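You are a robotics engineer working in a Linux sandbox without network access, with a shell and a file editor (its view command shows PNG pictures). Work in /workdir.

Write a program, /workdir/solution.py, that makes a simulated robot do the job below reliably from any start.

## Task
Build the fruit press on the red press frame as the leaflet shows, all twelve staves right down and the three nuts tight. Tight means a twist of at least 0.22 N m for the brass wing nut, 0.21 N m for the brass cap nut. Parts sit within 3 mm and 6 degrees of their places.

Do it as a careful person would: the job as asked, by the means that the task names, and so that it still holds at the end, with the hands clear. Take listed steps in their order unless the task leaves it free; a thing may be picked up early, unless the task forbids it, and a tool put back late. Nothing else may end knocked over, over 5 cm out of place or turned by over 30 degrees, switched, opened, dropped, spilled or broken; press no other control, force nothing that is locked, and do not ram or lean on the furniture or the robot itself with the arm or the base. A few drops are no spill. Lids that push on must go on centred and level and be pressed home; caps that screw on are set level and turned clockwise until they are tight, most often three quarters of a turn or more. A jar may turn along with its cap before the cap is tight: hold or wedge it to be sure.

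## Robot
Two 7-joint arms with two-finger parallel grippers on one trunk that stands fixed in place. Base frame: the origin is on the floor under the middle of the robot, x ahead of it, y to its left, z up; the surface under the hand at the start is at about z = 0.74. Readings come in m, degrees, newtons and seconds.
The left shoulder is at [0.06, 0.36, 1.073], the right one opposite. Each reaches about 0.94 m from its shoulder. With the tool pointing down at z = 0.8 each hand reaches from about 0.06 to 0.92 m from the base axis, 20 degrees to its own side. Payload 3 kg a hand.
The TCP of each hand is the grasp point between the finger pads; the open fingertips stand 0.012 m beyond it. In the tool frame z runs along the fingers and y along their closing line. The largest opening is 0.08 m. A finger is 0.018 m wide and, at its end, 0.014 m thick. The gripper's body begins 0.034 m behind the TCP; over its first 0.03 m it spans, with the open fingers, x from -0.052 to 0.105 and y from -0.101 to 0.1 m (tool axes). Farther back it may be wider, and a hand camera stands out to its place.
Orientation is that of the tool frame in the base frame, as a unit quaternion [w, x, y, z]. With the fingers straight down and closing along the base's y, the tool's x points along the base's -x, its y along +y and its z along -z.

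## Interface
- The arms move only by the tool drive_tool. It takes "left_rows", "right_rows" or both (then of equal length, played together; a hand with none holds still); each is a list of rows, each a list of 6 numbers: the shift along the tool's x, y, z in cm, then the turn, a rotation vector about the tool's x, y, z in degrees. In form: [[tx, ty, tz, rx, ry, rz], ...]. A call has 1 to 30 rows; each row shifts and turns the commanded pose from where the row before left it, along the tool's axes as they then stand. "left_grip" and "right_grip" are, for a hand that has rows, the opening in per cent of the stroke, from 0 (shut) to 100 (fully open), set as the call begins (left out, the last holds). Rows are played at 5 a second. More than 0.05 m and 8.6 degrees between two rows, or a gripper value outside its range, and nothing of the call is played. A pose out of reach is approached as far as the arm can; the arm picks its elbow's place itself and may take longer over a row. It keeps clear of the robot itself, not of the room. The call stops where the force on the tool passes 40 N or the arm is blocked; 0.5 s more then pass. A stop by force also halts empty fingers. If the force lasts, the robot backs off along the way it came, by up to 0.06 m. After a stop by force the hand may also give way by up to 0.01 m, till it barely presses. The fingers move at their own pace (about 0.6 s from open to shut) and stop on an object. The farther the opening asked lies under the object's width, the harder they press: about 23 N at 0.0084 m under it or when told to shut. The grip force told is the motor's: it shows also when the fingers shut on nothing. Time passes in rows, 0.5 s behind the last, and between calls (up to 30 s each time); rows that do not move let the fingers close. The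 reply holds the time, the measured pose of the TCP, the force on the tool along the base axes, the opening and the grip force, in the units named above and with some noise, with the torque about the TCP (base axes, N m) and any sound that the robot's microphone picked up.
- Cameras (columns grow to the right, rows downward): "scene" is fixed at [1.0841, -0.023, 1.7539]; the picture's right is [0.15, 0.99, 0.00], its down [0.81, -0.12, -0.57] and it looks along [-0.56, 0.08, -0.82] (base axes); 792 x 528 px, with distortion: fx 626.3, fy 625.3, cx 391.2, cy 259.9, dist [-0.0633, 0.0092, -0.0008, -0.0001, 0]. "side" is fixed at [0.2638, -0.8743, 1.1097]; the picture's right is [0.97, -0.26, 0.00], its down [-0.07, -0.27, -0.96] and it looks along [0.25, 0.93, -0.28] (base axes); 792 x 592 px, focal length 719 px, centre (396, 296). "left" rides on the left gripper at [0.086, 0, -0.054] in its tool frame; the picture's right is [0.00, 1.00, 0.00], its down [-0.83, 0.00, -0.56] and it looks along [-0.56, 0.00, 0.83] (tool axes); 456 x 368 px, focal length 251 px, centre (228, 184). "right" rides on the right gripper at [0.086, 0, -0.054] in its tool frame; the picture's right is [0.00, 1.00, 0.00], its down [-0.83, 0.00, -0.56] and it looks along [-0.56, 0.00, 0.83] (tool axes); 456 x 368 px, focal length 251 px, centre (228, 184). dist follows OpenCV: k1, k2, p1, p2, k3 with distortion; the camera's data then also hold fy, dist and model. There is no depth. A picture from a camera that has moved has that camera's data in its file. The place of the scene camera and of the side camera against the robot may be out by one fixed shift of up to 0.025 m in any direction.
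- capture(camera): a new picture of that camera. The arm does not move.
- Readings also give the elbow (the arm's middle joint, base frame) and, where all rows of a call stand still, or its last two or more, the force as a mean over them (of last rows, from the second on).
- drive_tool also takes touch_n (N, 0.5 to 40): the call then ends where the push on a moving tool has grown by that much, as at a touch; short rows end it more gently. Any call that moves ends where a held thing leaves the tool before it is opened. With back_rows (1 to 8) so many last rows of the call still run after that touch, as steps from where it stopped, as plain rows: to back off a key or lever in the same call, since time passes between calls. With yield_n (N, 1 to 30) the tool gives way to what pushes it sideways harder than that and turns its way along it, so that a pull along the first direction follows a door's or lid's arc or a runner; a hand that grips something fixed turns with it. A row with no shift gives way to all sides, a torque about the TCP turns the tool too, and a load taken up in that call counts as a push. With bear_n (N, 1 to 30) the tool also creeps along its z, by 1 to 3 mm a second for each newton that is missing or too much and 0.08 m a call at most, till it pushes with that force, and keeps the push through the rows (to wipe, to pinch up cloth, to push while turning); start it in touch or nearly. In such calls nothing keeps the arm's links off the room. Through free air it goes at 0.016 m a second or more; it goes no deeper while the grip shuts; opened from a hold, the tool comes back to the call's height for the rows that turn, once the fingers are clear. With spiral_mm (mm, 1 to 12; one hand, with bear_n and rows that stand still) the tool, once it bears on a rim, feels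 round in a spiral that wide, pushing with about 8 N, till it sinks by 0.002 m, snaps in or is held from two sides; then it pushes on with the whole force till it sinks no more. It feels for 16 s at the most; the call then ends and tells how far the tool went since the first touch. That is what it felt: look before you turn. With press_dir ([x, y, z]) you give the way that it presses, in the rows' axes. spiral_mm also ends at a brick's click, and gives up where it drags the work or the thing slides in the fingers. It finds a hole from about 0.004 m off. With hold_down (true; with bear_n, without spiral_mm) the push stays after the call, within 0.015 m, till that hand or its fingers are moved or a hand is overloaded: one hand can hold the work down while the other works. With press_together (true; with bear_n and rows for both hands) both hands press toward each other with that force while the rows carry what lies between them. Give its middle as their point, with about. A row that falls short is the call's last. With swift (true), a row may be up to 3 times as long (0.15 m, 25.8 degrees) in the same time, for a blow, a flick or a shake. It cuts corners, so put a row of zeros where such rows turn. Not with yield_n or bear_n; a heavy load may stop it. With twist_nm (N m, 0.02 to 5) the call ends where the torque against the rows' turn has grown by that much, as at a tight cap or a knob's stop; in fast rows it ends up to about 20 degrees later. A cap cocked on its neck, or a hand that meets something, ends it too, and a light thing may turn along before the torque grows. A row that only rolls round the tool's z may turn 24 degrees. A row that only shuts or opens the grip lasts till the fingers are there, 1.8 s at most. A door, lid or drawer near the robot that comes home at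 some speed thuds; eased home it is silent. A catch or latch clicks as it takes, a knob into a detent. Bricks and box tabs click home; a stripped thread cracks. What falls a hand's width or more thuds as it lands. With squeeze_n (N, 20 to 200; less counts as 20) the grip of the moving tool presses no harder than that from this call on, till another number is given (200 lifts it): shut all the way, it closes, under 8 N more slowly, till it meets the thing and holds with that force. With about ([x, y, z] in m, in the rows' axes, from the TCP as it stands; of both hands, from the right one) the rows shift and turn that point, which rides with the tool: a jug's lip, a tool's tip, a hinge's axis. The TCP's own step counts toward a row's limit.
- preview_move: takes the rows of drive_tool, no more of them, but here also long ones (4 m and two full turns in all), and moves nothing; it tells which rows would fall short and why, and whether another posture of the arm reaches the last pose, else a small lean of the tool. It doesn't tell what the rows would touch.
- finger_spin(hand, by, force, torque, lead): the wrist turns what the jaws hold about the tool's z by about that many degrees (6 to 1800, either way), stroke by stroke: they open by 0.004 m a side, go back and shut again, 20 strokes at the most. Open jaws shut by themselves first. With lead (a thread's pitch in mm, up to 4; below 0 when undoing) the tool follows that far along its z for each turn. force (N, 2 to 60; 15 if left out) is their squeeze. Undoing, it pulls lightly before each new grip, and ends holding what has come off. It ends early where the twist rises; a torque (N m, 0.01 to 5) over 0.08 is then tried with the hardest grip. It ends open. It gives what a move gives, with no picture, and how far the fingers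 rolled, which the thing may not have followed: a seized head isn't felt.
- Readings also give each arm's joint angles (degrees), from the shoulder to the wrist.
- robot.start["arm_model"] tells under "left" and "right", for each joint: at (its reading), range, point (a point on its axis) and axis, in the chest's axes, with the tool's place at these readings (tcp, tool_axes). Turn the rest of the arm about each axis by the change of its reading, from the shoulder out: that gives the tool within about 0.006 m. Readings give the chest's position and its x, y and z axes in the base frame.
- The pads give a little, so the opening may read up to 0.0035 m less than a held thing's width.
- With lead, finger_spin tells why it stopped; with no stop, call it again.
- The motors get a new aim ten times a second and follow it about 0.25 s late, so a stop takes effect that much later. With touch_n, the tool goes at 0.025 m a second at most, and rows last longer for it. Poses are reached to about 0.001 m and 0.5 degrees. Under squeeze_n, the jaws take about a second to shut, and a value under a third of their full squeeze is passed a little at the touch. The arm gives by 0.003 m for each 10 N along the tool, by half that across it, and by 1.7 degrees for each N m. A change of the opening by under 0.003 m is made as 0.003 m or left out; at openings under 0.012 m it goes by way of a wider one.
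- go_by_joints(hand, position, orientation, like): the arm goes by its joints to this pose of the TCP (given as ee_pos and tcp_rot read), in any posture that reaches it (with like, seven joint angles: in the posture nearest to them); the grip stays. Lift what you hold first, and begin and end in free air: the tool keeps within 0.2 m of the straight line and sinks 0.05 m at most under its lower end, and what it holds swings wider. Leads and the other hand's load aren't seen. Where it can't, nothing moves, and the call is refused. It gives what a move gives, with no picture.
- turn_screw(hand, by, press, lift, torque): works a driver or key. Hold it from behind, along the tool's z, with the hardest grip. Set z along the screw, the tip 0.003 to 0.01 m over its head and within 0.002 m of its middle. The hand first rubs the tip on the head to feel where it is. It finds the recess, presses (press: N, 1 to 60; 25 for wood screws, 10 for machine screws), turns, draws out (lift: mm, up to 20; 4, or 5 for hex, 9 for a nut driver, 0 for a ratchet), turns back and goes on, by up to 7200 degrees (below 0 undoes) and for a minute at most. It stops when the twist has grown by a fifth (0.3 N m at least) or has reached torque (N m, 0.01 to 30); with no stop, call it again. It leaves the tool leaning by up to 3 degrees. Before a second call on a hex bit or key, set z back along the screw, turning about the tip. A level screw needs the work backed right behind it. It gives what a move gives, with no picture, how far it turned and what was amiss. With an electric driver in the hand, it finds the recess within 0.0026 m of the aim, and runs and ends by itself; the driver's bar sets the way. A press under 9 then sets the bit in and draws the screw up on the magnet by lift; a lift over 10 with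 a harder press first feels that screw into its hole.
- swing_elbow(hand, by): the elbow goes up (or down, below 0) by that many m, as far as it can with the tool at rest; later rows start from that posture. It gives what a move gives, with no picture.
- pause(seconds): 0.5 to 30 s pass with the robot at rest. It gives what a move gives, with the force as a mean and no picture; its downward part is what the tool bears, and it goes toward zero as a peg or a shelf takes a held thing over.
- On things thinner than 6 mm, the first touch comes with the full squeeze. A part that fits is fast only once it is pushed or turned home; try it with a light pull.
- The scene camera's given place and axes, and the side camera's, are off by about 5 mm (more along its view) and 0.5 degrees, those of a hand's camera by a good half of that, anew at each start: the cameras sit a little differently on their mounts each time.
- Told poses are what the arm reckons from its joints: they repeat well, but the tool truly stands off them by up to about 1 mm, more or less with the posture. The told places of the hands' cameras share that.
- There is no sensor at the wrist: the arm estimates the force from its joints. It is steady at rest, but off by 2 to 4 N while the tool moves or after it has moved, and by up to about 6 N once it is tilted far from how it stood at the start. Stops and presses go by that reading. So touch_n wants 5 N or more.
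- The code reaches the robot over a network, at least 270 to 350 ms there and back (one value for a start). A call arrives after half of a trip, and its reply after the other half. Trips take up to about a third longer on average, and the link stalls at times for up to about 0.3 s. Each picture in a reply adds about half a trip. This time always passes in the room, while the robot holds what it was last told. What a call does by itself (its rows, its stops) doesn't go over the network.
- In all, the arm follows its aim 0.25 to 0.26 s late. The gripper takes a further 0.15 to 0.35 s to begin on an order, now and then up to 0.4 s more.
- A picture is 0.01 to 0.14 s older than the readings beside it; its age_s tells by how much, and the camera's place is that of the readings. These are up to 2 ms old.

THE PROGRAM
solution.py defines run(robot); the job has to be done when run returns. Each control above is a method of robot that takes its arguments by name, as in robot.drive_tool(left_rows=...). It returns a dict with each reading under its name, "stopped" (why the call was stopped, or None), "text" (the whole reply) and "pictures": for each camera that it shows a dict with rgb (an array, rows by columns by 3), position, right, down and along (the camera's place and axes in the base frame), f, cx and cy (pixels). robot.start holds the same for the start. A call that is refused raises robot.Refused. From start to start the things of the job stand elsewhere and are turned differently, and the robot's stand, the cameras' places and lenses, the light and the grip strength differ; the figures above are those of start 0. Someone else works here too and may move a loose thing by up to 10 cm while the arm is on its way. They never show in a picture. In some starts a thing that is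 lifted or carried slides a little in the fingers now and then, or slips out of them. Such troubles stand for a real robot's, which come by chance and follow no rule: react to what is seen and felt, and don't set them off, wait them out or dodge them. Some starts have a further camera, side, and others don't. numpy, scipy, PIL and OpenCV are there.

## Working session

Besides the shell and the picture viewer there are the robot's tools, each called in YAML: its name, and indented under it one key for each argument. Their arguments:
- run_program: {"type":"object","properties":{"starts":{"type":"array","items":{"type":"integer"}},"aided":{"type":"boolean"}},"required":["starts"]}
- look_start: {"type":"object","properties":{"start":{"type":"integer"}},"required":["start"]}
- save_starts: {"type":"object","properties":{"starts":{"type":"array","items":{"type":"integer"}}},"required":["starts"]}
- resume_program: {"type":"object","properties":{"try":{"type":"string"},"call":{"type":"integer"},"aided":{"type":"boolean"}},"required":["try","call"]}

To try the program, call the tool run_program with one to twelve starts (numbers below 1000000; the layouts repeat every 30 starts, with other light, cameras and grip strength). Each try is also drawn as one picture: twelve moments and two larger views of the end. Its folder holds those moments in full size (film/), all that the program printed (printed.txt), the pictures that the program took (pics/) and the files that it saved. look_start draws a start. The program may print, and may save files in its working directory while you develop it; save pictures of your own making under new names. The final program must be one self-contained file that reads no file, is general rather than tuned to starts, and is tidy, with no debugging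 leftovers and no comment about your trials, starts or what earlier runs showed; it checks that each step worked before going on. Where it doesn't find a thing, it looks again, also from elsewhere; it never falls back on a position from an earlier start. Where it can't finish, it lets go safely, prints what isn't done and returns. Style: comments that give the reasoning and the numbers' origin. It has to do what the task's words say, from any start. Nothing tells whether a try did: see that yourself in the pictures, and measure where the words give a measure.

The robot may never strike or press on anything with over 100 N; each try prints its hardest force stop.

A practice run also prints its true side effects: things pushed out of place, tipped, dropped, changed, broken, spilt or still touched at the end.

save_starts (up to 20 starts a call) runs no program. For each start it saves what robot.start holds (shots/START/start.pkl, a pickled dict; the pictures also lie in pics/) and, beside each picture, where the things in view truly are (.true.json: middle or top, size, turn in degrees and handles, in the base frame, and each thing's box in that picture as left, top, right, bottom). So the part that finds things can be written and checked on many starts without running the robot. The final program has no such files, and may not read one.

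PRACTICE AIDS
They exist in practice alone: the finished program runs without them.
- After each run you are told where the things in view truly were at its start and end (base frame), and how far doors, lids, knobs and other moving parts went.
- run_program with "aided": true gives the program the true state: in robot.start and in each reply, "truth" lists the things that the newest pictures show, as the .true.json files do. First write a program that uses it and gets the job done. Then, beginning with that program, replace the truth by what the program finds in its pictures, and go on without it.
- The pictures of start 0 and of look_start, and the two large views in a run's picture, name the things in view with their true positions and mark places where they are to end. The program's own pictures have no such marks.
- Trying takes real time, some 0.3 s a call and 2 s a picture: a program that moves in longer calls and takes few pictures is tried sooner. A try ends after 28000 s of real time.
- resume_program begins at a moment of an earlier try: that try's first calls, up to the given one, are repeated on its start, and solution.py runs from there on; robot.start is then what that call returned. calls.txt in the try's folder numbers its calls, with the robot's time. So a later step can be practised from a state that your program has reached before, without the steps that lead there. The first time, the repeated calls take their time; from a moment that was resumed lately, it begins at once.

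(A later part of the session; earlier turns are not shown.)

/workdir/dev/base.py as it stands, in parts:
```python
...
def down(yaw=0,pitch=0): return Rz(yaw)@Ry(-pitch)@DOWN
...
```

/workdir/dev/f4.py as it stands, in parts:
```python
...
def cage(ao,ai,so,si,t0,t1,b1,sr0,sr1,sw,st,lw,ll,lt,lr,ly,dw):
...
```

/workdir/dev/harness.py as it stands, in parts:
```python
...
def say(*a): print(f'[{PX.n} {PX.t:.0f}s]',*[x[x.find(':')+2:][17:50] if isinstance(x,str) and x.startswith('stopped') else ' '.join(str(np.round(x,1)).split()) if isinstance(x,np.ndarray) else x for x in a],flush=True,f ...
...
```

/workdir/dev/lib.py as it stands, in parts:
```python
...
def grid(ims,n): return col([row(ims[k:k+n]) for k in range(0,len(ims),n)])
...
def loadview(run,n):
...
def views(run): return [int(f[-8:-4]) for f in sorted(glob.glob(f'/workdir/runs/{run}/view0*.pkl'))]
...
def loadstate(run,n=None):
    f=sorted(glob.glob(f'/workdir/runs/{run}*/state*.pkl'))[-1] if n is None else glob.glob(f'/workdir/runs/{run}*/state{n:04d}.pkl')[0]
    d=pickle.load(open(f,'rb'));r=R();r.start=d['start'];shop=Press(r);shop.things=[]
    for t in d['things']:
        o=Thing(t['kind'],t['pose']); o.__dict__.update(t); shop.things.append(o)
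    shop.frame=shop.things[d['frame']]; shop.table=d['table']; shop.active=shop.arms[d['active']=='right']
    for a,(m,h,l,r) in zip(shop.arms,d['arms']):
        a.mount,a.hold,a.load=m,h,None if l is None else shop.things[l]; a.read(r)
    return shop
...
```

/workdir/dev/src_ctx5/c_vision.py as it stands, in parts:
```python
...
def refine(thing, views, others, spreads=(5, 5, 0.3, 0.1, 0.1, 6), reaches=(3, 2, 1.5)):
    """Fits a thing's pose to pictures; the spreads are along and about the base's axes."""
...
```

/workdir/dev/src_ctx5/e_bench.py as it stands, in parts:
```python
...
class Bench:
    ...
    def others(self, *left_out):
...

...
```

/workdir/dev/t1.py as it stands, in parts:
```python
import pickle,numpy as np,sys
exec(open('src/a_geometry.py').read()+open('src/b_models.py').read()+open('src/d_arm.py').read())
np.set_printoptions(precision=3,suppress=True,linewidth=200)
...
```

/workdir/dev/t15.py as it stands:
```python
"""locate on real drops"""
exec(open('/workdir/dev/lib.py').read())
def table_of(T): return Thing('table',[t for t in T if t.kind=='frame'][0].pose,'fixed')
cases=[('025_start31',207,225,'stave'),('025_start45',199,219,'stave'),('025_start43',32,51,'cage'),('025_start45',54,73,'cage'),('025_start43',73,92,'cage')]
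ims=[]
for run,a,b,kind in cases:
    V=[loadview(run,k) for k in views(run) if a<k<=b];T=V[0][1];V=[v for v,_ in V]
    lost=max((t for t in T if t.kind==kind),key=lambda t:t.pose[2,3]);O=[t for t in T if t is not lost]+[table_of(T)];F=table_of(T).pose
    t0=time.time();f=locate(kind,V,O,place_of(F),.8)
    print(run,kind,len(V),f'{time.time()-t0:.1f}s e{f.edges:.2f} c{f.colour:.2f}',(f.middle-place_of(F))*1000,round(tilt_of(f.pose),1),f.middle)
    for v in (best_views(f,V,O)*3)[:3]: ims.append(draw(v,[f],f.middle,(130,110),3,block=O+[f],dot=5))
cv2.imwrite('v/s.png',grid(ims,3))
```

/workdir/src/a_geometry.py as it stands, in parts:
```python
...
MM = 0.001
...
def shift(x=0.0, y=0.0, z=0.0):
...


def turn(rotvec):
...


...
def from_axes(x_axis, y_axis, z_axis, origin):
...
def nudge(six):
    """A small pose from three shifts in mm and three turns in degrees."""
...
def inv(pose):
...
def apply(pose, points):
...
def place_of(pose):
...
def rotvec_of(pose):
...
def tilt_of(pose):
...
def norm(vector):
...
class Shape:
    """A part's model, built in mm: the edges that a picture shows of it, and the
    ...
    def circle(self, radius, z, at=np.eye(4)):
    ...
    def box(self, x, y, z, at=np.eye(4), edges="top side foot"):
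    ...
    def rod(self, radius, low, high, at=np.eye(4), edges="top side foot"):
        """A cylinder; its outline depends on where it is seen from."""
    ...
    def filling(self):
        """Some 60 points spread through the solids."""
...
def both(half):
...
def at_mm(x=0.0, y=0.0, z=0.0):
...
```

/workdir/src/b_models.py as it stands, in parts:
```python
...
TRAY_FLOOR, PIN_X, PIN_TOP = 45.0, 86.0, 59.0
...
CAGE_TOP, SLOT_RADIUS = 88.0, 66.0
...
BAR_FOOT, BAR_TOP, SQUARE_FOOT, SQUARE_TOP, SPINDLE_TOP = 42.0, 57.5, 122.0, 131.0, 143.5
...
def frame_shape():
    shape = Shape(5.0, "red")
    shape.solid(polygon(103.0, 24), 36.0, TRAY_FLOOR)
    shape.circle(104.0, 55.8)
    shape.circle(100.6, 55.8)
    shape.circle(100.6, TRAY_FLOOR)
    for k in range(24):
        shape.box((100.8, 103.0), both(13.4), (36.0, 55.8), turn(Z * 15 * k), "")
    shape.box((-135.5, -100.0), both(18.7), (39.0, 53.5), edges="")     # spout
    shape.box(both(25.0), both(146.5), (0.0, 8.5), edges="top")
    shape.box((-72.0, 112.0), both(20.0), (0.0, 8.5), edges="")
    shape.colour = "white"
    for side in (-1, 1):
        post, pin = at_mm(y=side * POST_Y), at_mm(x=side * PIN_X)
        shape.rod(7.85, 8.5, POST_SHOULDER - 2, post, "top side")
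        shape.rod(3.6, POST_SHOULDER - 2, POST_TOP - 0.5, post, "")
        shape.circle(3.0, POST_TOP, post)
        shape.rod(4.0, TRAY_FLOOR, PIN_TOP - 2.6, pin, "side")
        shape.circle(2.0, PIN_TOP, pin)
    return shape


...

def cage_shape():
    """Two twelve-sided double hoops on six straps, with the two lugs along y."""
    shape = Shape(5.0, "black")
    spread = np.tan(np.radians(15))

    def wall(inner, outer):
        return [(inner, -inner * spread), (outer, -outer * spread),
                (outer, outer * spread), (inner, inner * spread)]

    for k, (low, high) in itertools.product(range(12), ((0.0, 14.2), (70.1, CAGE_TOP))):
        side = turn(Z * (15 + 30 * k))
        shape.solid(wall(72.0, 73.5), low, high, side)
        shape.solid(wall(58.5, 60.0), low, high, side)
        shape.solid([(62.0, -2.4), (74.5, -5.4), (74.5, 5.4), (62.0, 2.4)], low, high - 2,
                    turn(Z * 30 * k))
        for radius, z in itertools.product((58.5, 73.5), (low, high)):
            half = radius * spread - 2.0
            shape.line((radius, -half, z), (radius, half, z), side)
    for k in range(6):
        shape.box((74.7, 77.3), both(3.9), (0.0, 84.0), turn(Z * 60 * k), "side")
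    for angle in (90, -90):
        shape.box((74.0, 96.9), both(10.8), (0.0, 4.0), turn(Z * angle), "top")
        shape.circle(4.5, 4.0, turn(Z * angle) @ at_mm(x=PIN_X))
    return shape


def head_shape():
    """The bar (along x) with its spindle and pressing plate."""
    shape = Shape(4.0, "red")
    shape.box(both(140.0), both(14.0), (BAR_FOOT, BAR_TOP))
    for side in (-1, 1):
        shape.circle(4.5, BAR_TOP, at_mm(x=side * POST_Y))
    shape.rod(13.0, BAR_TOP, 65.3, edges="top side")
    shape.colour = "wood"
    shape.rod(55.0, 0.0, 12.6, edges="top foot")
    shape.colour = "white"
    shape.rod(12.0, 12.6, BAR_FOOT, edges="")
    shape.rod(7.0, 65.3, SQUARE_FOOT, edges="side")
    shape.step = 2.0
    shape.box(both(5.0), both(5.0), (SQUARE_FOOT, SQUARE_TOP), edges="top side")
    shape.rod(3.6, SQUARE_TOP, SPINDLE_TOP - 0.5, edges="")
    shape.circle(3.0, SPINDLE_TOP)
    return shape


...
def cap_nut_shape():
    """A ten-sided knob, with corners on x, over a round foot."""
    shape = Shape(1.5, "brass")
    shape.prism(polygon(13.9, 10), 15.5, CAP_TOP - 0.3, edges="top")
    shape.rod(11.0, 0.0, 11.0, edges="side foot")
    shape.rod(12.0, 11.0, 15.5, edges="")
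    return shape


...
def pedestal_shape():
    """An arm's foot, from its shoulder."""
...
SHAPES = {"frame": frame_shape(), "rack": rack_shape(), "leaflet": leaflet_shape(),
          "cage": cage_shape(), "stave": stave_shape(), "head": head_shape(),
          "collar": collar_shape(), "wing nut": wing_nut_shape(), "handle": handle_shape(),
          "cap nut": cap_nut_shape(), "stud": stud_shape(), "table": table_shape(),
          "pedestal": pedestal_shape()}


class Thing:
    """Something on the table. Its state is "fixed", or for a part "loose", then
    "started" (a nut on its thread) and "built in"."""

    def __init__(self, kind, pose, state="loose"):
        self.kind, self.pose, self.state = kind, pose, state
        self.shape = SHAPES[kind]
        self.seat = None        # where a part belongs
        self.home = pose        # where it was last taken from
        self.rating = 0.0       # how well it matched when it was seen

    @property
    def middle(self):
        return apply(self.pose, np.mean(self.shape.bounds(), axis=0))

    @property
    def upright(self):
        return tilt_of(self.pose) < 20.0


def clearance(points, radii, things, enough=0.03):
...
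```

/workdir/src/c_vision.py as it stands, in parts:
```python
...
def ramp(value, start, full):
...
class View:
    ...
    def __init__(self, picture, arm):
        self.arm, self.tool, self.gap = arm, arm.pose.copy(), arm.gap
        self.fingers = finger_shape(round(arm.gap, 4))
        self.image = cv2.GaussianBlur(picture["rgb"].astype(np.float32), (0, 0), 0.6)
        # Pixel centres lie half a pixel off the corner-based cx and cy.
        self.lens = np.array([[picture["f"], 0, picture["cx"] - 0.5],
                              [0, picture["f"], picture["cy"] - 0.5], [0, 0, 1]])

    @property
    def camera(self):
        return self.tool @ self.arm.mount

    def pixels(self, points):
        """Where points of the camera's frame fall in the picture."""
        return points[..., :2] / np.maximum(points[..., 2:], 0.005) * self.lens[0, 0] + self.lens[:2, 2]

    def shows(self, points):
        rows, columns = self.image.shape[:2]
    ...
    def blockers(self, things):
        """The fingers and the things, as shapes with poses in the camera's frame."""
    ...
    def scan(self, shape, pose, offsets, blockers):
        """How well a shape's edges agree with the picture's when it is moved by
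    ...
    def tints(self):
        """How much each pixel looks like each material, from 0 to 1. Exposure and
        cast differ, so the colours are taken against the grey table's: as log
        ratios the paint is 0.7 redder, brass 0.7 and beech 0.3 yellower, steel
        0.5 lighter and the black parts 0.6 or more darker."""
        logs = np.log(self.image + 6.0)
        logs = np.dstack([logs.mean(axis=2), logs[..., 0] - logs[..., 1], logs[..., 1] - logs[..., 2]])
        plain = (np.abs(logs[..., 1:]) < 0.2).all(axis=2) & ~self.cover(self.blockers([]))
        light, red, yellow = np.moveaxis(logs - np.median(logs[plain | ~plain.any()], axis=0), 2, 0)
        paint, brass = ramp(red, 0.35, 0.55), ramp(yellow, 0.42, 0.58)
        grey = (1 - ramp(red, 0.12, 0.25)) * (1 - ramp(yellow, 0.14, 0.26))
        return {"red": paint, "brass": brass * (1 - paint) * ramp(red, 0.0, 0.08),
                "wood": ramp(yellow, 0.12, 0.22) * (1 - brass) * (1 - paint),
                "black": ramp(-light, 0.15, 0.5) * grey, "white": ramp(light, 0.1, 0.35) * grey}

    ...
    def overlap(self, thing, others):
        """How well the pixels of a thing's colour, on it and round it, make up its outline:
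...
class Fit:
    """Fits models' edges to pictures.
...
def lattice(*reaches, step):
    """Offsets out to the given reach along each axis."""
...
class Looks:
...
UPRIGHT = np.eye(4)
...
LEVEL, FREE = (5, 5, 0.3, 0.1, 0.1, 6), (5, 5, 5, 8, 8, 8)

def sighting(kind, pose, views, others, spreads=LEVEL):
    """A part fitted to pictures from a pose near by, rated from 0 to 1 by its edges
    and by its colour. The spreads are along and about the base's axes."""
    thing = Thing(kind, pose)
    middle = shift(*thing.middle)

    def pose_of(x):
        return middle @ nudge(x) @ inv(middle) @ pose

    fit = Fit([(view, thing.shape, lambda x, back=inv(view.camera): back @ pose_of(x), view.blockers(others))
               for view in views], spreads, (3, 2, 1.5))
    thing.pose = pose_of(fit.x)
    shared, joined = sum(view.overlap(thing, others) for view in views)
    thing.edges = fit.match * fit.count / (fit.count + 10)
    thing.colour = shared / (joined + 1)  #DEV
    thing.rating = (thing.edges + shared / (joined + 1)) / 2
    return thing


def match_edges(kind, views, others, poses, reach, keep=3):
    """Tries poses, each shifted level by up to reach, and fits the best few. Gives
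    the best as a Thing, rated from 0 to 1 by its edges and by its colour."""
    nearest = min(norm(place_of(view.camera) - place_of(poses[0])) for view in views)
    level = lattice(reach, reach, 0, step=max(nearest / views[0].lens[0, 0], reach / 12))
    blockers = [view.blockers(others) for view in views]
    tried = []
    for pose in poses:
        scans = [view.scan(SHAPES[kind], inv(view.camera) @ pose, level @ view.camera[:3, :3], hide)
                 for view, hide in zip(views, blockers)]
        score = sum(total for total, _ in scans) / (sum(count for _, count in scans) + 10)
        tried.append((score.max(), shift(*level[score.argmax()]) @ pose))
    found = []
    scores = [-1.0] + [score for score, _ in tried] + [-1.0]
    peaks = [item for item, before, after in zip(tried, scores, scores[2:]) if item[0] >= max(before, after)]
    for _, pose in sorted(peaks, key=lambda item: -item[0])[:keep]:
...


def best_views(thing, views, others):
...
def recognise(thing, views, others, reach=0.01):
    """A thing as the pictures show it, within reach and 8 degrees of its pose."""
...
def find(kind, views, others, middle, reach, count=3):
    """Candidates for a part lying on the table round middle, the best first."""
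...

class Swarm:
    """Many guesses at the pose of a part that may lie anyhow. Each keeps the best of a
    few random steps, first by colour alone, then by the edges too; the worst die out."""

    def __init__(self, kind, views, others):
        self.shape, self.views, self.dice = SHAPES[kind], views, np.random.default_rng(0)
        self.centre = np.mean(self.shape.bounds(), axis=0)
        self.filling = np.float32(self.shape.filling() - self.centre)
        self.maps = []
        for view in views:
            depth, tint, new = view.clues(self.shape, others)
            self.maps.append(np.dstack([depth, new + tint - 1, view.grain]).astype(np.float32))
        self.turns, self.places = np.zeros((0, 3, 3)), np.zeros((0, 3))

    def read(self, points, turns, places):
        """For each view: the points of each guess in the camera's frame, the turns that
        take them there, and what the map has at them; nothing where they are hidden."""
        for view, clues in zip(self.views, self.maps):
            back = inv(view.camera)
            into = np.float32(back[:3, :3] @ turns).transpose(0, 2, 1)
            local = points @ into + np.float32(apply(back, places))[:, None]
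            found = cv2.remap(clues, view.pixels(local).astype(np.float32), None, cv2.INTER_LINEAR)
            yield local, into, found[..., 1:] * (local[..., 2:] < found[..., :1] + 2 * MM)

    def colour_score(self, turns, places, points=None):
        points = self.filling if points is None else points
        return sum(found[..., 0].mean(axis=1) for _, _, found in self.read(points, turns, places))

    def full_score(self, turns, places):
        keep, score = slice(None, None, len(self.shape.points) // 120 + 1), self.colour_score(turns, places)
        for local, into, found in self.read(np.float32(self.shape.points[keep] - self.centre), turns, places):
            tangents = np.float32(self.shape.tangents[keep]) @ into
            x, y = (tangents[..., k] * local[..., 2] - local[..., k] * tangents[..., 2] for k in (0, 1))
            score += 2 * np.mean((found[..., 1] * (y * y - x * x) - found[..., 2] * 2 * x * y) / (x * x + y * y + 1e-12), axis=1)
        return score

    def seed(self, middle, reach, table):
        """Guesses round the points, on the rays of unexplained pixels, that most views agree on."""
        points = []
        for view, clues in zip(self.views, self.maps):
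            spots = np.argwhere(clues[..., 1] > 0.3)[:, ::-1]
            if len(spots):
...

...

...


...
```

View /workdir/v/s.png

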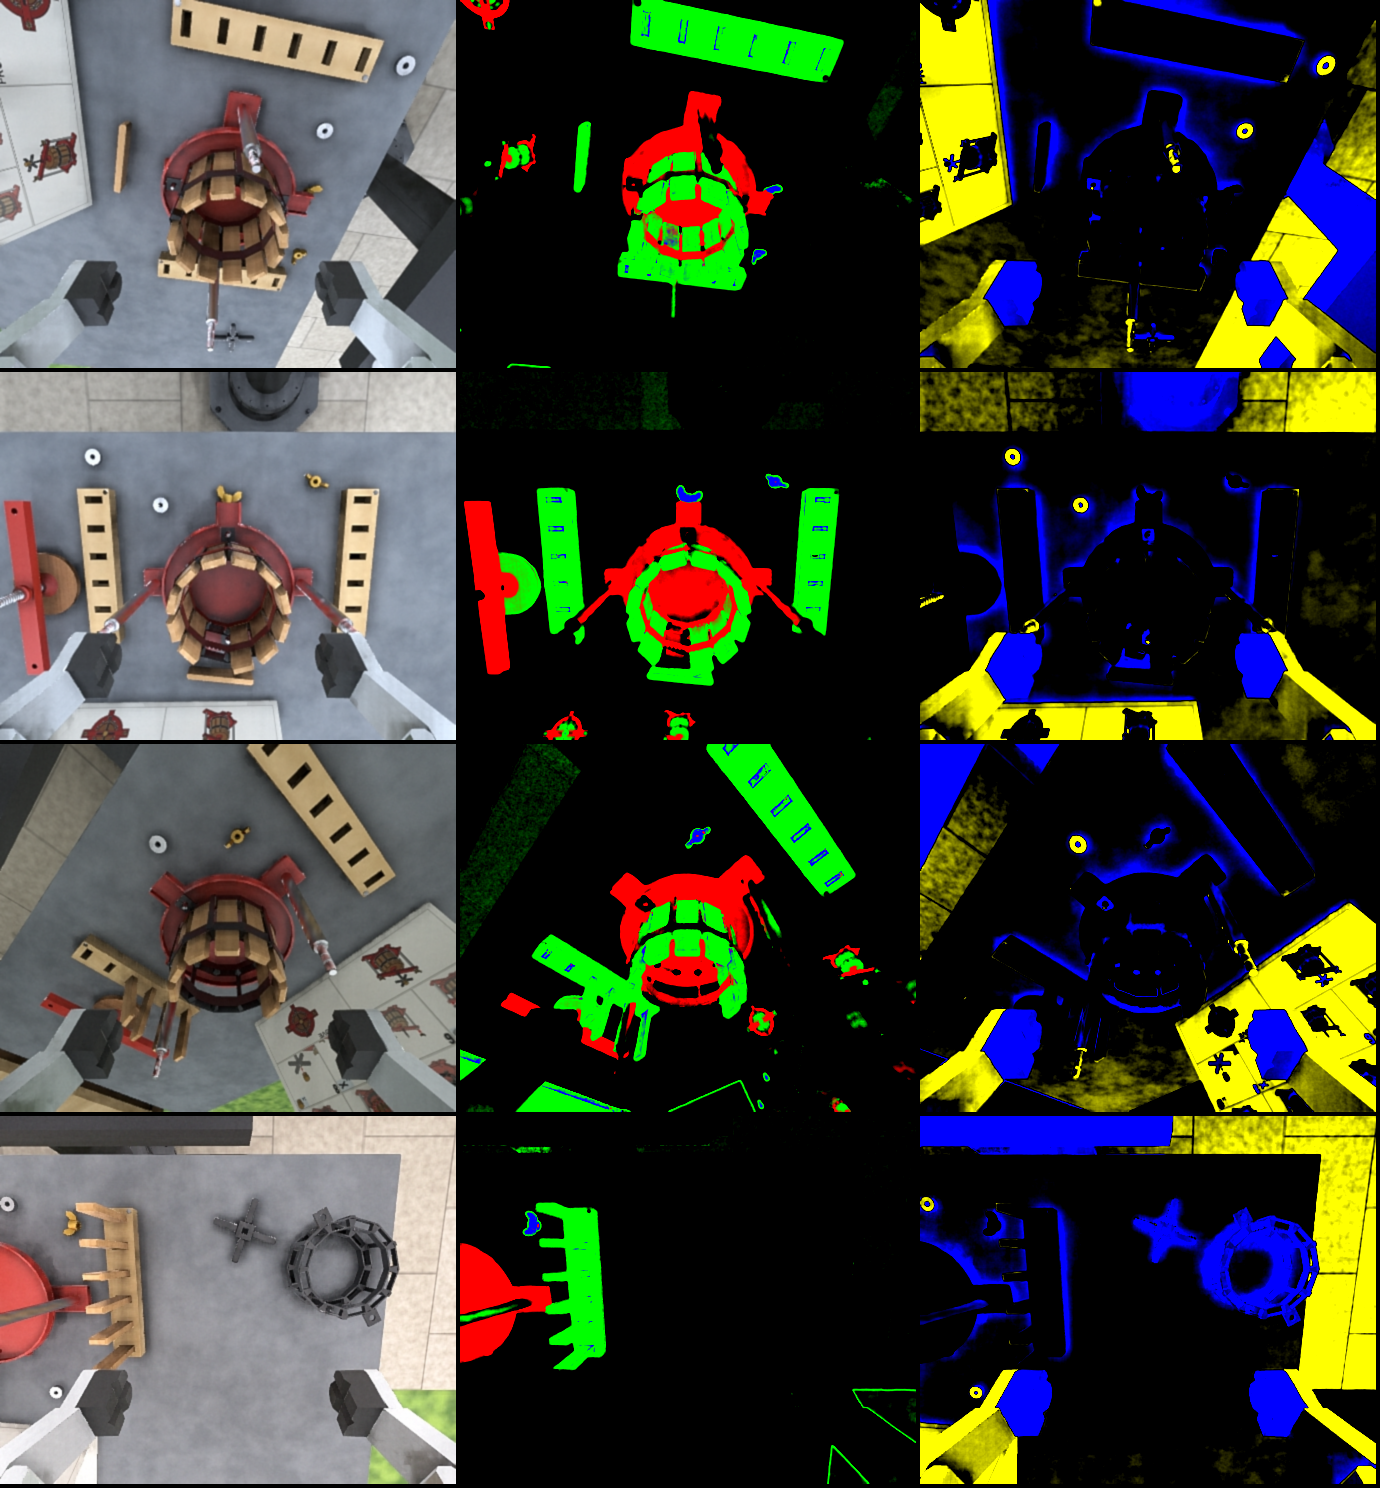

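```bash
cd /workdir; python - <<'E'
p='src/b_models.py';s=open(p).read()
s=s.replace('''    shape.colour = "white"
    for side in (-1, 1):
        post, pin =''','''    shape.colour = None     # the polished steel mirrors what is round it
    for side in (-1, 1):
        post, pin =''')
s=s.replace('''    shape.colour = "wood"
    shape.rod(55.0, 0.0, 12.6, edges="top foot")
    shape.colour = "white"
    shape.rod(12.0, 12.6, BAR_FOOT, edges="")
''','''    shape.rod(12.0, 12.6, BAR_FOOT, edges="")
    shape.colour = "wood"
    shape.rod(55.0, 0.0, 12.6, edges="top foot")
    shape.colour = "white"
''')
s=s.replace('''def cage_shape():
    """Two twelve-sided double hoops on six straps, with the two lugs along y."""
    shape = Shape(5.0, "black")
''','''def lugs_shape(step=2.0):
    """The cage's two lugs, along y."""
    shape = Shape(step, "black")
    for angle in (90, -90):
        shape.box((74.0, 96.9), both(10.8), (0.0, 4.0), turn(Z * angle), "top")
        shape.circle(4.5, 4.0, turn(Z * angle) @ at_mm(x=PIN_X))
    return shape


def cage_shape():
    """Two twelve-sided double hoops on six straps."""
    shape = lugs_shape(5.0)
''')
s=s.replace('''(0.0, 84.0), turn(Z * 60 * k), "side")
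    for angle in (90, -90):
        shape.box((74.0, 96.9), both(10.8), (0.0, 4.0), turn(Z * angle), "top")
        shape.circle(4.5, 4.0, turn(Z * angle) @ at_mm(x=PIN_X))
''','''(0.0, 84.0), turn(Z * 60 * k), "side")
''')
s=s.replace('''"pedestal": pedestal_shape()}''','''"lugs": lugs_shape(), "pedestal": pedestal_shape()}''')
open(p,'w').write(s)

p='src/c_vision.py';s=open(p).read()
s=s.replace('''        grey = (1 - ramp(red, 0.12, 0.25)) * (1 - ramp(yellow, 0.14, 0.26))
''','''        unyellow = 1 - ramp(yellow, 0.14, 0.26)
''')
s=s.replace('''                "black": ramp(-light, 0.15, 0.5) * grey, "white": ramp(light, 0.1, 0.35) * grey}''','''                "black": ramp(-light - np.maximum(red, 0), 0.15, 0.5) * unyellow,
                "white": ramp(light, 0.1, 0.35) * (1 - ramp(red, 0.12, 0.25)) * unyellow}''')
s=s.replace('''    thing.pose = pose_of(fit.x)
    shared,''','''    thing.pose = pose_of(fit.x)
    if kind == "cage" and (turned := by_its_lugs(thing, views, others, spreads is FREE)) is not None:
        return sighting(kind, turned, views, others, spreads)
    shared,''')
s=s.replace('''def match_edges(''','''def by_its_lugs(cage, views, others, upended):
    """But for its lugs the cage looks much the same every 30 degrees, and upside down.
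    Gives the pose in which their edges agree clearly better with the pictures, if any."""
    flips = [UPRIGHT, at_mm(z=CAGE_TOP) @ turn(X * 180)][:1 + upended]
    poses = [cage.pose @ flip @ turn(Z * yaw) for flip in flips for yaw in range(0, 180, 30)]
    offsets, scores = lattice(MM, MM, 0, step=MM), []
    for pose in poses:
        hiding = [*others, Thing("cage", pose)]
        scans = [view.scan(SHAPES["lugs"], inv(view.camera) @ pose, offsets, view.blockers(hiding)) for view in views]
        scores.append(sum(total.max() for total, _ in scans) / (sum(count for _, count in scans) + 30))
    say('lugs', np.array(scores) * 10)  #DEV
    return poses[np.argmax(scores)] if max(scores) > scores[0] + 0.08 else None


def match_edges(''')
a=s.index('class Swarm:');
s=s[:a]+'''class Swarm:
    """Many guesses at the pose of a part that may lie anyhow. Each keeps the best of a
    few random steps, first by colour alone, then by the edges too; the worst die out."""

    def __init__(self, kind, views, others, table):
        self.shape, self.views, self.table = SHAPES[kind], views, table
        self.dice = np.random.default_rng(0)
        self.centre = self.shape.filling().mean(axis=0)
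        self.filling = np.float32(self.shape.filling() - self.centre)
        self.maps = []
        for view in views:
            depth, tint, new = view.clues(self.shape, others)
            self.maps.append(np.dstack([depth, new + tint - 1, view.grain]).astype(np.float32))
        self.turns, self.places = np.zeros((0, 3, 3)), np.zeros((0, 3))

    def read(self, points, turns, places):
        """For each view: the points of each guess in the camera's frame, the turns that take
        them there, whether they are in the picture, and the map's values where they show."""
        for view, clues in zip(self.views, self.maps):
            back = inv(view.camera)
            into = np.float32(back[:3, :3] @ turns).transpose(0, 2, 1)
            local = points @ into + np.float32(apply(back, places))[:, None]
            found = cv2.remap(clues, view.pixels(local).astype(np.float32), None, cv2.INTER_LINEAR)
            yield local, into, found[..., 0] > 0, found[..., 1:] * (local[..., 2:] < found[..., :1] + 2 * MM)

    def score(self, turns, places, by_edges):
        """The unexplained colour that each guess covers, less the other colours, as a mean over
        the views and two blank ones. A low guess is likelier, but none can be in the table."""
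        total, count, slim = 0.0, 2.0, np.linalg.inv(np.cov(self.filling.T))
        for local, into, inside, found in self.read(self.filling, turns, places):
            sight = np.einsum("nij,nj->ni", into, local[:, 0] / np.linalg.norm(local[:, 0], axis=1, keepdims=True))
            outline = np.sqrt(3 * np.sum(sight @ slim * sight, axis=1) / np.trace(slim))
            total, count = total + outline * found[..., 0].mean(axis=1), count + inside.mean(axis=1)
        keep = slice(None, None, len(self.shape.points) // 120 + 1)
        points, tangents = np.float32(self.shape.points[keep] - self.centre), np.float32(self.shape.tangents[keep])
        for local, into, _, found in self.read(points, turns, places) if by_edges else ():
            along = tangents @ into
            x, y = (along[..., k] * local[..., 2] - local[..., k] * along[..., 2] for k in (0, 1))
            total += 2 * np.mean((found[..., 1] * (y * y - x * x) - found[..., 2] * 2 * x * y) / (x * x + y * y + 1e-12), axis=1)
        heights = places[:, 2] - self.table
        sunk = np.maximum(0, -heights - (turns[:, 2] @ points.T).min(axis=1))
        return total / count - heights - sunk / (30 * MM)

    def seed(self, middle, reach):
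        """Guesses round the points, on the rays of unexplained pixels, that the views agree on best."""
        points = [middle]
        for view, clues in zip(self.views, self.maps):
            spots = np.argwhere(clues[..., 1] > 0.3)[:, ::-1]
            if len(spots):
                spots = self.dice.choice(spots, 30000 // len(self.views))
                rays = np.column_stack([spots, np.ones(len(spots))]) @ (view.camera[:3, :3] @ np.linalg.inv(view.lens)).T
                heights = self.table + 0.26 * self.dice.random(len(spots)) ** 2
                points.append(place_of(view.camera) + rays * ((heights - view.camera[2, 3]) / rays[:, 2])[:, None])
        points = np.vstack(points)
        points = points[np.linalg.norm((points - middle)[:, :2], axis=1) < reach]
        readings = list(self.read(np.zeros((1, 3), np.float32), np.tile(np.eye(3), (len(points), 1, 1)), points))
        scores = sum(found[:, 0, 0] for *_, found in readings) / (2 + sum(inside[:, 0] for _, _, inside, _ in readings))
        # One point from each 4 mm cell, so that a large patch doesn't crowd out the rest.
        points = points[np.argsort(-scores)][:max(1, np.sum(scores > 0.15))]
        points = points[np.sort(np.unique(np.round(points / (4 * MM)), axis=0, return_index=True)[1])][:3000]
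        self.turns = Rotation.from_quat(self.dice.normal(size=(20000, 4))).as_matrix()
        anchors = self.dice.choice(self.filling, len(self.turns))
        self.places = self.dice.choice(points, len(self.turns)) - np.einsum("nij,nj->ni", self.turns, anchors)

    def climb(self, count, steps, by_edges):
        """Keeps the best count guesses, and tries each size of step (mm, at the part's rim) six times."""
        scores = self.score(self.turns, self.places, by_edges)
        best = np.argsort(-scores)[:count]
        turns, places, scores = self.turns[best], self.places[best], scores[best]
        radii = np.sqrt(np.sum(self.filling ** 2) / len(self.filling) - np.mean(self.filling ** 2, axis=0))
        for step in np.repeat(steps, 6) * MM:
            noise = self.dice.normal(size=(2, count, 3)) * step * (self.dice.random((2, count, 3)) < 0.5)
            new_turns = turns @ Rotation.from_rotvec(noise[0] / radii).as_matrix()
            new_places = places + np.einsum("nij,nj->ni", turns, noise[1])
            new_scores = self.score(new_turns, new_places, by_edges)
            better = new_scores > scores
            turns[better], places[better], scores[better] = new_turns[better], new_places[better], new_scores[better]
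        best = np.argsort(-scores)
        self.turns, self.places = turns[best], places[best]

    def leaders(self, count):
        """The best few poses that differ."""
        poses = []
        for matrix, place in zip(self.turns, self.places):
            pose = from_axes(*matrix.T, place) @ shift(*-self.centre)
            if all(norm(rotvec_of(inv(other) @ pose)) > 10 or norm(place_of(other) - place_of(pose)) > 0.005 for other in poses):
                poses.append(pose)
        return poses[:count]


def locate(kind, views, others, middle, reach):
    """The likeliest pose of a part that may lie anyhow within reach of middle, which is on the table."""
    swarm = Swarm(kind, views, others, middle[2])
    swarm.seed(middle, reach)
    size = np.sqrt(np.mean(swarm.filling ** 2)) / (10 * MM)
    swarm.climb(1500, np.array([5, 4, 3]) * size, False)
    swarm.climb(600, np.array([3, 2, 1.5, 1]) * size, False)
    swarm.climb(400, (3, 2, 1.5, 1), True)
    swarm.climb(100, (2, 1.5, 1, 0.7, 0.5), True)
    return max((sighting(kind, pose, best_views(Thing(kind, pose), views, others), others, FREE)
                for pose in swarm.leaders(5)), key=lambda thing: thing.rating)
'''
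open(p,'w').write(s)
E
python - <<'E'
p='/workdir/dev/t15.py';s=open(p).read()
s=s.replace("    t0=time.time()","    for h in O:\n        if h.kind=='head': h.pose=find('head',V,[o for o in O if o is not h and o.kind!='table'],place_of(F),.75,1)[0].pose\n    t0=time.time()")
s=s.replace("(130,110),3","(130,110),2").replace("grid(ims,3)","grid(ims,6)")
open(p,'w').write(s)
E
python dev/t15.py
```

```text
025_start31 stave 7 3.2s e0.63 c0.87 [175.71  -14.32   11.879] 89.8 [ 0.826 -0.166  0.752]
025_start45 stave 8 3.9s e0.66 c0.70 [ -43.75  -198.535   72.772] 19.2 [ 0.456 -0.298  0.813]
lugs [ 3.791 -0.092 -0.298  0.112  0.082  0.745 -0.019 -0.535 -0.293  0.018 -1.432 -1.064]
lugs [-0.012 -0.008 -0.802 -0.972 -0.615 -0.464 -0.098 -0.838  0.414 -0.125 -1.064 -1.467]
lugs [ 1.4   -0.524  0.098 -0.01  -0.221 -0.626 -0.258 -0.705 -0.921 -0.802 -0.047 -0.934]
lugs [-0.838 -0.762 -0.047 -0.154 -0.142 -1.376  0.127 -0.107 -0.831 -0.785 -0.203 -0.182]
lugs [-0.159  0.03  -0.939 -0.561 -0.315 -0.174 -0.417 -1.296  0.276 -0.101 -0.201 -1.369]
lugs [ 0.238  0.548 -1.051 -1.063 -0.311 -0.896  1.198 -0.553 -0.189 -0.066 -0.586 -0.169]
lugs [ 1.04  -0.493 -0.161 -0.067 -0.574  0.222  0.034  0.552 -1.171 -1.236 -0.371 -1.095]
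025_start43 cage 8 5.1s e0.72 c0.62 [-57.713 580.856  43.661] 179.6 [0.392 0.631 0.784]
lugs [ 3.06  -0.923 -0.677 -0.363 -0.327 -0.73   0.324 -0.863  0.158 -0.543 -0.803  0.202]
lugs [ 0.031 -0.144 -1.002 -0.583 -0.351 -1.112 -0.934 -0.691 -0.244 -0.496 -0.257  2.405]
lugs [ 3.137 -0.962 -0.509 -0.466 -0.373 -0.731  0.288 -0.882  0.091 -0.347 -0.723  0.193]
lugs [-0.716 -0.46   2.177 -1.184 -0.906  0.241 -0.671 -0.664 -0.545  0.13   0.218 -0.632]
lugs [ 2.297 -0.976 -0.815 -0.275 -0.768 -0.489  0.321 -0.679 -0.329 -0.571 -0.642  0.192]
lugs [ 0.039 -1.038 -0.243  1.375 -0.921 -0.877 -0.647 -0.221 -0.066  0.411 -0.45  -0.354]
lugs [ 2.985 -0.975 -0.54  -0.422 -0.415 -0.682  0.284 -0.868  0.183 -0.344 -0.712  0.211]
lugs [-0.242 -0.856  0.201 -0.795 -0.847 -0.04   1.674 -0.822 -0.602 -0.015 -0.857 -0.346]
lugs [ 2.928 -0.956 -0.555 -0.436 -0.38  -0.679  0.302 -0.817  0.025 -0.338 -0.694  0.21 ]
025_start45 cage 8 5.4s e0.68 c0.63 [ -9.768 376.176  44.127] 0.3 [0.49  0.277 0.784]
lugs [ 4.068 -0.484 -0.112  0.231 -0.475 -0.127  0.604 -0.017 -0.133 -0.375  0.024  0.389]
lugs [-0.118  0.191 -0.559 -0.049  4.23  -0.538 -0.016  0.387  0.644 -0.013 -0.115 -0.36 ]
lugs [ 4.101 -0.535 -0.119  0.179 -0.534 -0.118  0.569 -0.014 -0.149 -0.37   0.008  0.368]
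lugs [ 4.039  0.115 -0.644  0.719 -0.639  0.289  0.826  0.349 -0.106 -0.281  0.131  0.956]
lugs [-0.006 -0.257  0.085  0.944  0.884  0.347 -0.635  0.313  4.148  0.069 -0.605  0.732]
lugs [ 4.029  0.055 -0.668  0.746 -0.681  0.272  0.815  0.316 -0.351 -0.327  0.111  0.944]
lugs [ 0.773 -0.059 -0.014 -0.276  0.081  0.465  4.355 -0.599 -0.063  0.378 -0.513  0.094]
lugs [ 4.314 -0.533 -0.102  0.214 -0.507 -0.011  0.613 -0.003 -0.072 -0.352  0.013  0.404]
025_start43 cage 8 6.3s e0.74 c0.58 [-1.836 -1.846 88.183] 179.8 [0.448 0.049 0.828]
```

View /workdir/v/s.png

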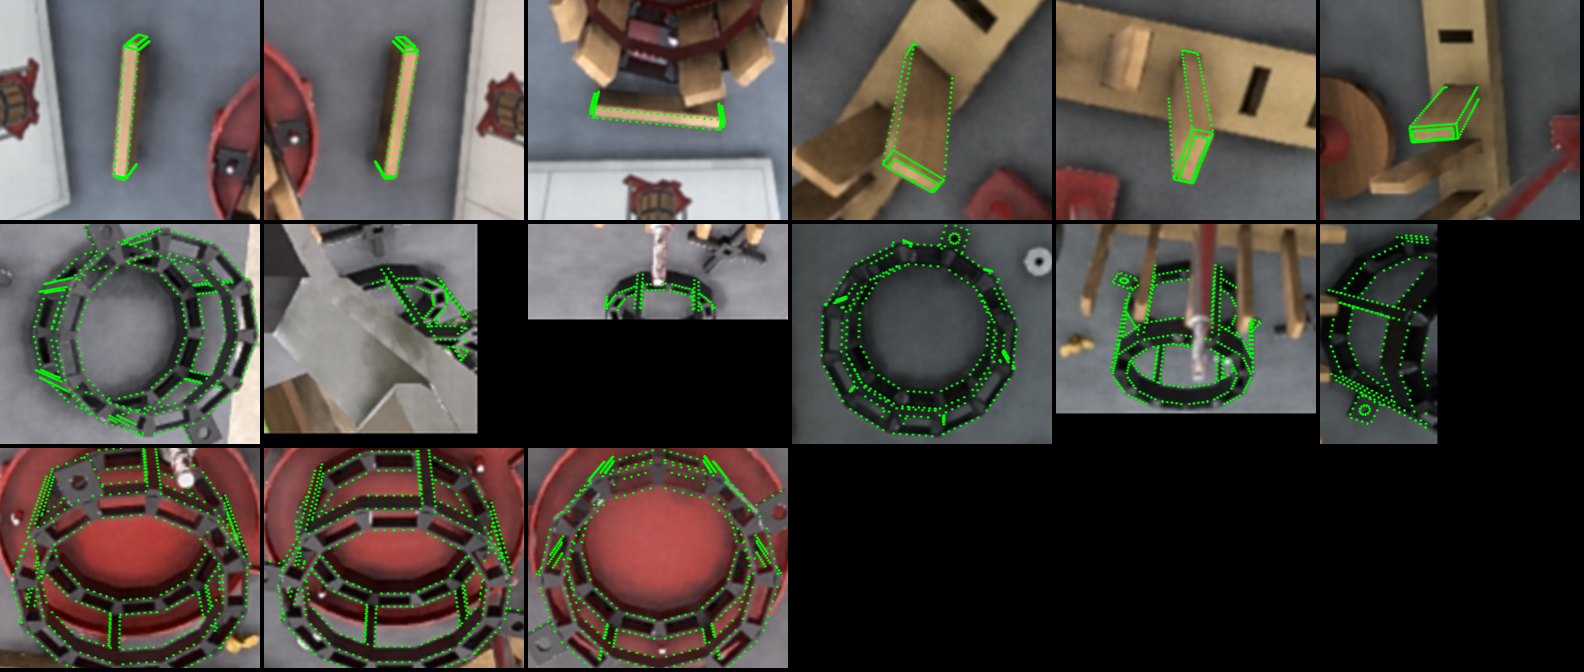

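```bash
cd /workdir; python - <<'E'
p='src/b_models.py';s=open(p).read()
s=s.replace('''(0.0, 4.0), turn(Z * angle), "top")
        shape.circle(4.5, 4.0, turn(Z * angle) @ at_mm(x=PIN_X))
''','''(0.0, 4.0), turn(Z * angle), "top foot")
        for z in (0.0, 4.0):
            shape.circle(4.5, z, turn(Z * angle) @ at_mm(x=PIN_X))
''')
s=s.replace('''CAP_TOP - 0.3, edges="top")
    shape.rod(11.0, 0.0, 11.0, edges="side foot")
''','''CAP_TOP - 0.3, edges="top")
    shape.rod(11.0, 0.0, 11.0, edges="side foot")
    shape.circle(4.1, 0.0)
''')
open(p,'w').write(s)
p='src/c_vision.py';s=open(p).read()
a=s.index('def sighting(');b=s.index('def match_edges(')
s=s[:a]+'''def refine(thing, views, others, spreads):
    """Fits a thing's pose to pictures; the spreads are along and about the base's axes."""
    start, middle = thing.pose, shift(*thing.middle)

    def pose_of(x):
        return middle @ nudge(x) @ inv(middle) @ start

    fit = Fit([(view, thing.shape, lambda x, back=inv(view.camera): back @ pose_of(x), view.blockers(others))
               for view in views], spreads, (3, 2, 1.5))
    thing.pose, thing.edges = pose_of(fit.x), fit.match * fit.count / (fit.count + 10)


def by_its_lugs(pose, views, others):
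    """But for its lugs the cage looks much the same every 30 degrees, and upside down.
    Gives the pose in which their edges agree clearly best with the pictures."""
    poses = [pose @ flip @ turn(Z * yaw) for flip in (UPRIGHT, at_mm(z=CAGE_TOP) @ turn(X * 180))
             for yaw in range(0, 180, 30)]
    offsets, scores = lattice(MM, MM, 0, step=MM), []
    for other in poses:
        hiding = [*others, Thing("cage", other)]
        scans = [view.scan(SHAPES["lugs"], inv(view.camera) @ other, offsets, view.blockers(hiding)) for view in views]
        scores.append(sum(total.max() for total, _ in scans) / (sum(count for _, count in scans) + 30))
    return poses[np.argmax(scores)] if max(scores) > scores[0] + 0.08 else pose


def sighting(kind, pose, views, others, spreads=LEVEL):
    """A part fitted to pictures from a pose near by, rated from 0 to 1 by its edges and its colour."""
    thing = Thing(kind, pose)
    refine(thing, views, others, spreads)
    if kind == "cage":
        thing.pose = by_its_lugs(thing.pose, views, others)
        refine(thing, views, others, spreads)
    shared, joined = sum(view.overlap(thing, others) for view in views)
    thing.colour = shared / (joined + 1)
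    return thing


'''+s[b:]
open(p,'w').write(s)
p='src/b_models.py';s=open(p).read()
a=s.index('class Thing:');b=s.index('    @property\n    def middle')
s=s[:a]+'''class Thing:
    """Something on the table. Its state is "fixed", or for a part "loose" (or "lost",
    while its pose is not known), then "started" (a nut on its thread) and "built in"."""

    def __init__(self, kind, pose, state="loose"):
        self.kind, self.pose, self.state = kind, pose, state
        self.shape = SHAPES[kind]
        self.seat = None                # where a part belongs
        self.home = pose                # where it was last taken from
        self.edges = self.colour = 0.0  # how well these matched when it was seen
        self.setbacks = 0               # how often building it in has ended in trouble
        self.arm = None                 # of a started nut: who turns it,
        self.turned = 0.0               # how far it has been turned,
        self.twists = []                # and the twist read on the way

    @property
    def rating(self):
        return (self.edges + self.colour) / 2

'''+s[b:]
open(p,'w').write(s)
p='dev/lib.py';s=open(p).read()
s=s.replace("o.__dict__.update(t);","t.pop('rating',0); o.__dict__.update(t);")
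s+='''def table_of(T): return Thing('table',[t for t in T if t.kind=='frame'][0].pose,'fixed')
def surveyed(run):
    n=int(sorted(glob.glob(f'/workdir/runs/{run}/state*.pkl'))[0][-8:-4]);s=loadstate(run,n);V=[loadview(run,k)[0] for k in views(run) if k<=n]
    for v in V: v.arm.mount=s.arms[v.arm.side=='right'].mount
    return s,V
'''
open(p,'w').write(s)
E
cat > dev/t16.py <<'E'
"""locate on surveyed parts treated as lost; new ratings"""
exec(open('/workdir/dev/lib.py').read())
for run in sys.argv[1:]:
    s,V=surveyed(run);T=s.things;tab=table_of(T);out=[]
    for t in T[-8:]+[T[5]]:
        O=s.others(t)+[tab];r=recognise(t,V,O)
        f=locate(t.kind,V,O,place_of(tab.pose),.8)
        out.append(f'{t.kind[:4]} {r.edges:.2f}/{r.colour:.2f}>{f.edges:.2f}/{f.colour:.2f} d{norm(f.middle-t.middle)*1000:.0f} t{tilt_of(inv(t.pose)@f.pose):.0f}')
    print(run[-2:],' | '.join(out),flush=True)
E
export OMP_NUM_THREADS=1; (python dev/t16.py 025_start31 025_start38 025_start39 025_start43 > /tmp/o1 2>&1 &  python dev/t16.py 025_start45 025_start52 025_start57 021_start100 > /tmp/o2 2>&1; wait); cat /tmp/o1 /tmp/o2
```

```text
31 head 0.81/0.89>0.80/0.89 d0 t0 | cage 0.73/0.73>0.73/0.73 d0 t0 | hand 0.64/0.54>0.66/0.54 d3 t1 | cap  0.86/0.67>0.87/0.67 d1 t2 | wing 0.73/0.79>0.74/0.79 d0 t2 | wing 0.75/0.64>0.77/0.64 d2 t3 | coll 0.86/0.77>0.88/0.77 d1 t178 | coll 0.87/0.64>0.86/0.66 d0 t178 | stav 0.68/0.58>0.69/0.58 d2 t0
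38 head 0.81/0.92>0.81/0.92 d0 t0 | cage 0.75/0.70>0.75/0.70 d0 t0 | hand 0.71/0.51>0.74/0.50 d1 t1 | cap  0.81/0.72>0.81/0.72 d2 t3 | wing 0.78/0.80>0.79/0.80 d0 t3 | wing 0.77/0.77>0.78/0.77 d0 t1 | coll 0.93/0.77>0.93/0.77 d1 t179 | coll 0.79/0.79>0.80/0.81 d1 t172 | stav 0.74/0.58>0.76/0.58 d1 t1
39 head 0.83/0.93>0.83/0.93 d0 t0 | cage 0.76/0.70>0.76/0.70 d0 t0 | hand 0.69/0.51>0.70/0.51 d1 t1 | cap  0.80/0.70>0.58/0.73 d3 t161 | wing 0.82/0.75>0.83/0.75 d0 t2 | wing 0.76/0.60>0.78/0.62 d1 t4 | coll 0.89/0.75>0.91/0.75 d0 t3 | coll 0.89/0.70>0.90/0.70 d0 t2 | stav 0.73/0.59>0.73/0.59 d1 t180
43 head 0.82/0.92>0.82/0.92 d0 t0 | cage 0.83/0.74>0.84/0.74 d0 t0 | hand 0.80/0.55>0.80/0.55 d0 t0 | cap  0.76/0.73>0.54/0.75 d4 t166 | wing 0.79/0.75>0.80/0.75 d0 t1 | wing 0.74/0.74>0.74/0.73 d0 t2 | coll 0.95/0.74>0.92/0.74 d0 t3 | coll 0.76/0.69>0.79/0.71 d1 t171 | stav 0.71/0.57>0.73/0.56 d1 t179
45 head 0.80/0.91>0.80/0.91 d0 t0 | cage 0.68/0.63>0.68/0.63 d0 t0 | hand 0.62/0.50>0.62/0.50 d0 t3 | cap  0.83/0.70>0.85/0.71 d0 t2 | wing 0.69/0.78>0.70/0.78 d1 t1 | wing 0.80/0.65>0.82/0.65 d1 t3 | coll 0.86/0.78>0.87/0.78 d1 t3 | coll 0.83/0.75>0.84/0.74 d1 t176 | stav 0.70/0.56>0.70/0.56 d1 t180
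52 head 0.81/0.91>0.82/0.91 d0 t0 | cage 0.68/0.60>0.68/0.60 d0 t0 | hand 0.63/0.49>0.67/0.48 d4 t1 | cap  0.75/0.72>0.88/0.70 d3 t7 | wing 0.80/0.75>0.80/0.75 d0 t2 | wing 0.72/0.78>0.71/0.78 d1 t2 | coll 0.82/0.75>0.83/0.75 d0 t177 | coll 0.78/0.74>0.88/0.78 d1 t2 | stav 0.81/0.57>0.81/0.57 d1 t180
57 head 0.81/0.91>0.81/0.91 d0 t0 | cage 0.73/0.70>0.73/0.70 d1 t0 | hand 0.66/0.49>0.67/0.50 d1 t3 | cap  0.84/0.71>0.58/0.71 d2 t165 | wing 0.79/0.80>0.80/0.79 d0 t0 | wing 0.75/0.78>0.77/0.78 d1 t1 | coll 0.90/0.78>0.93/0.78 d1 t178 | coll 0.89/0.61>0.48/0.55 d578 t110 | stav 0.73/0.57>0.73/0.56 d1 t180
00 head 0.64/0.90>0.65/0.91 d2 t1 | cage 0.58/0.67>0.58/0.67 d1 t1 | hand 0.62/0.48>0.62/0.48 d0 t2 | cap  0.72/0.66>0.52/0.70 d3 t164 | wing 0.72/0.78>0.72/0.78 d0 t1 | wing 0.56/0.78>0.63/0.77 d1 t5 | coll 0.82/0.74>0.81/0.75 d0 t2 | coll 0.65/0.67>0.63/0.70 d1 t9 | stav 0.64/0.59>0.64/0.58 d2 t1
```

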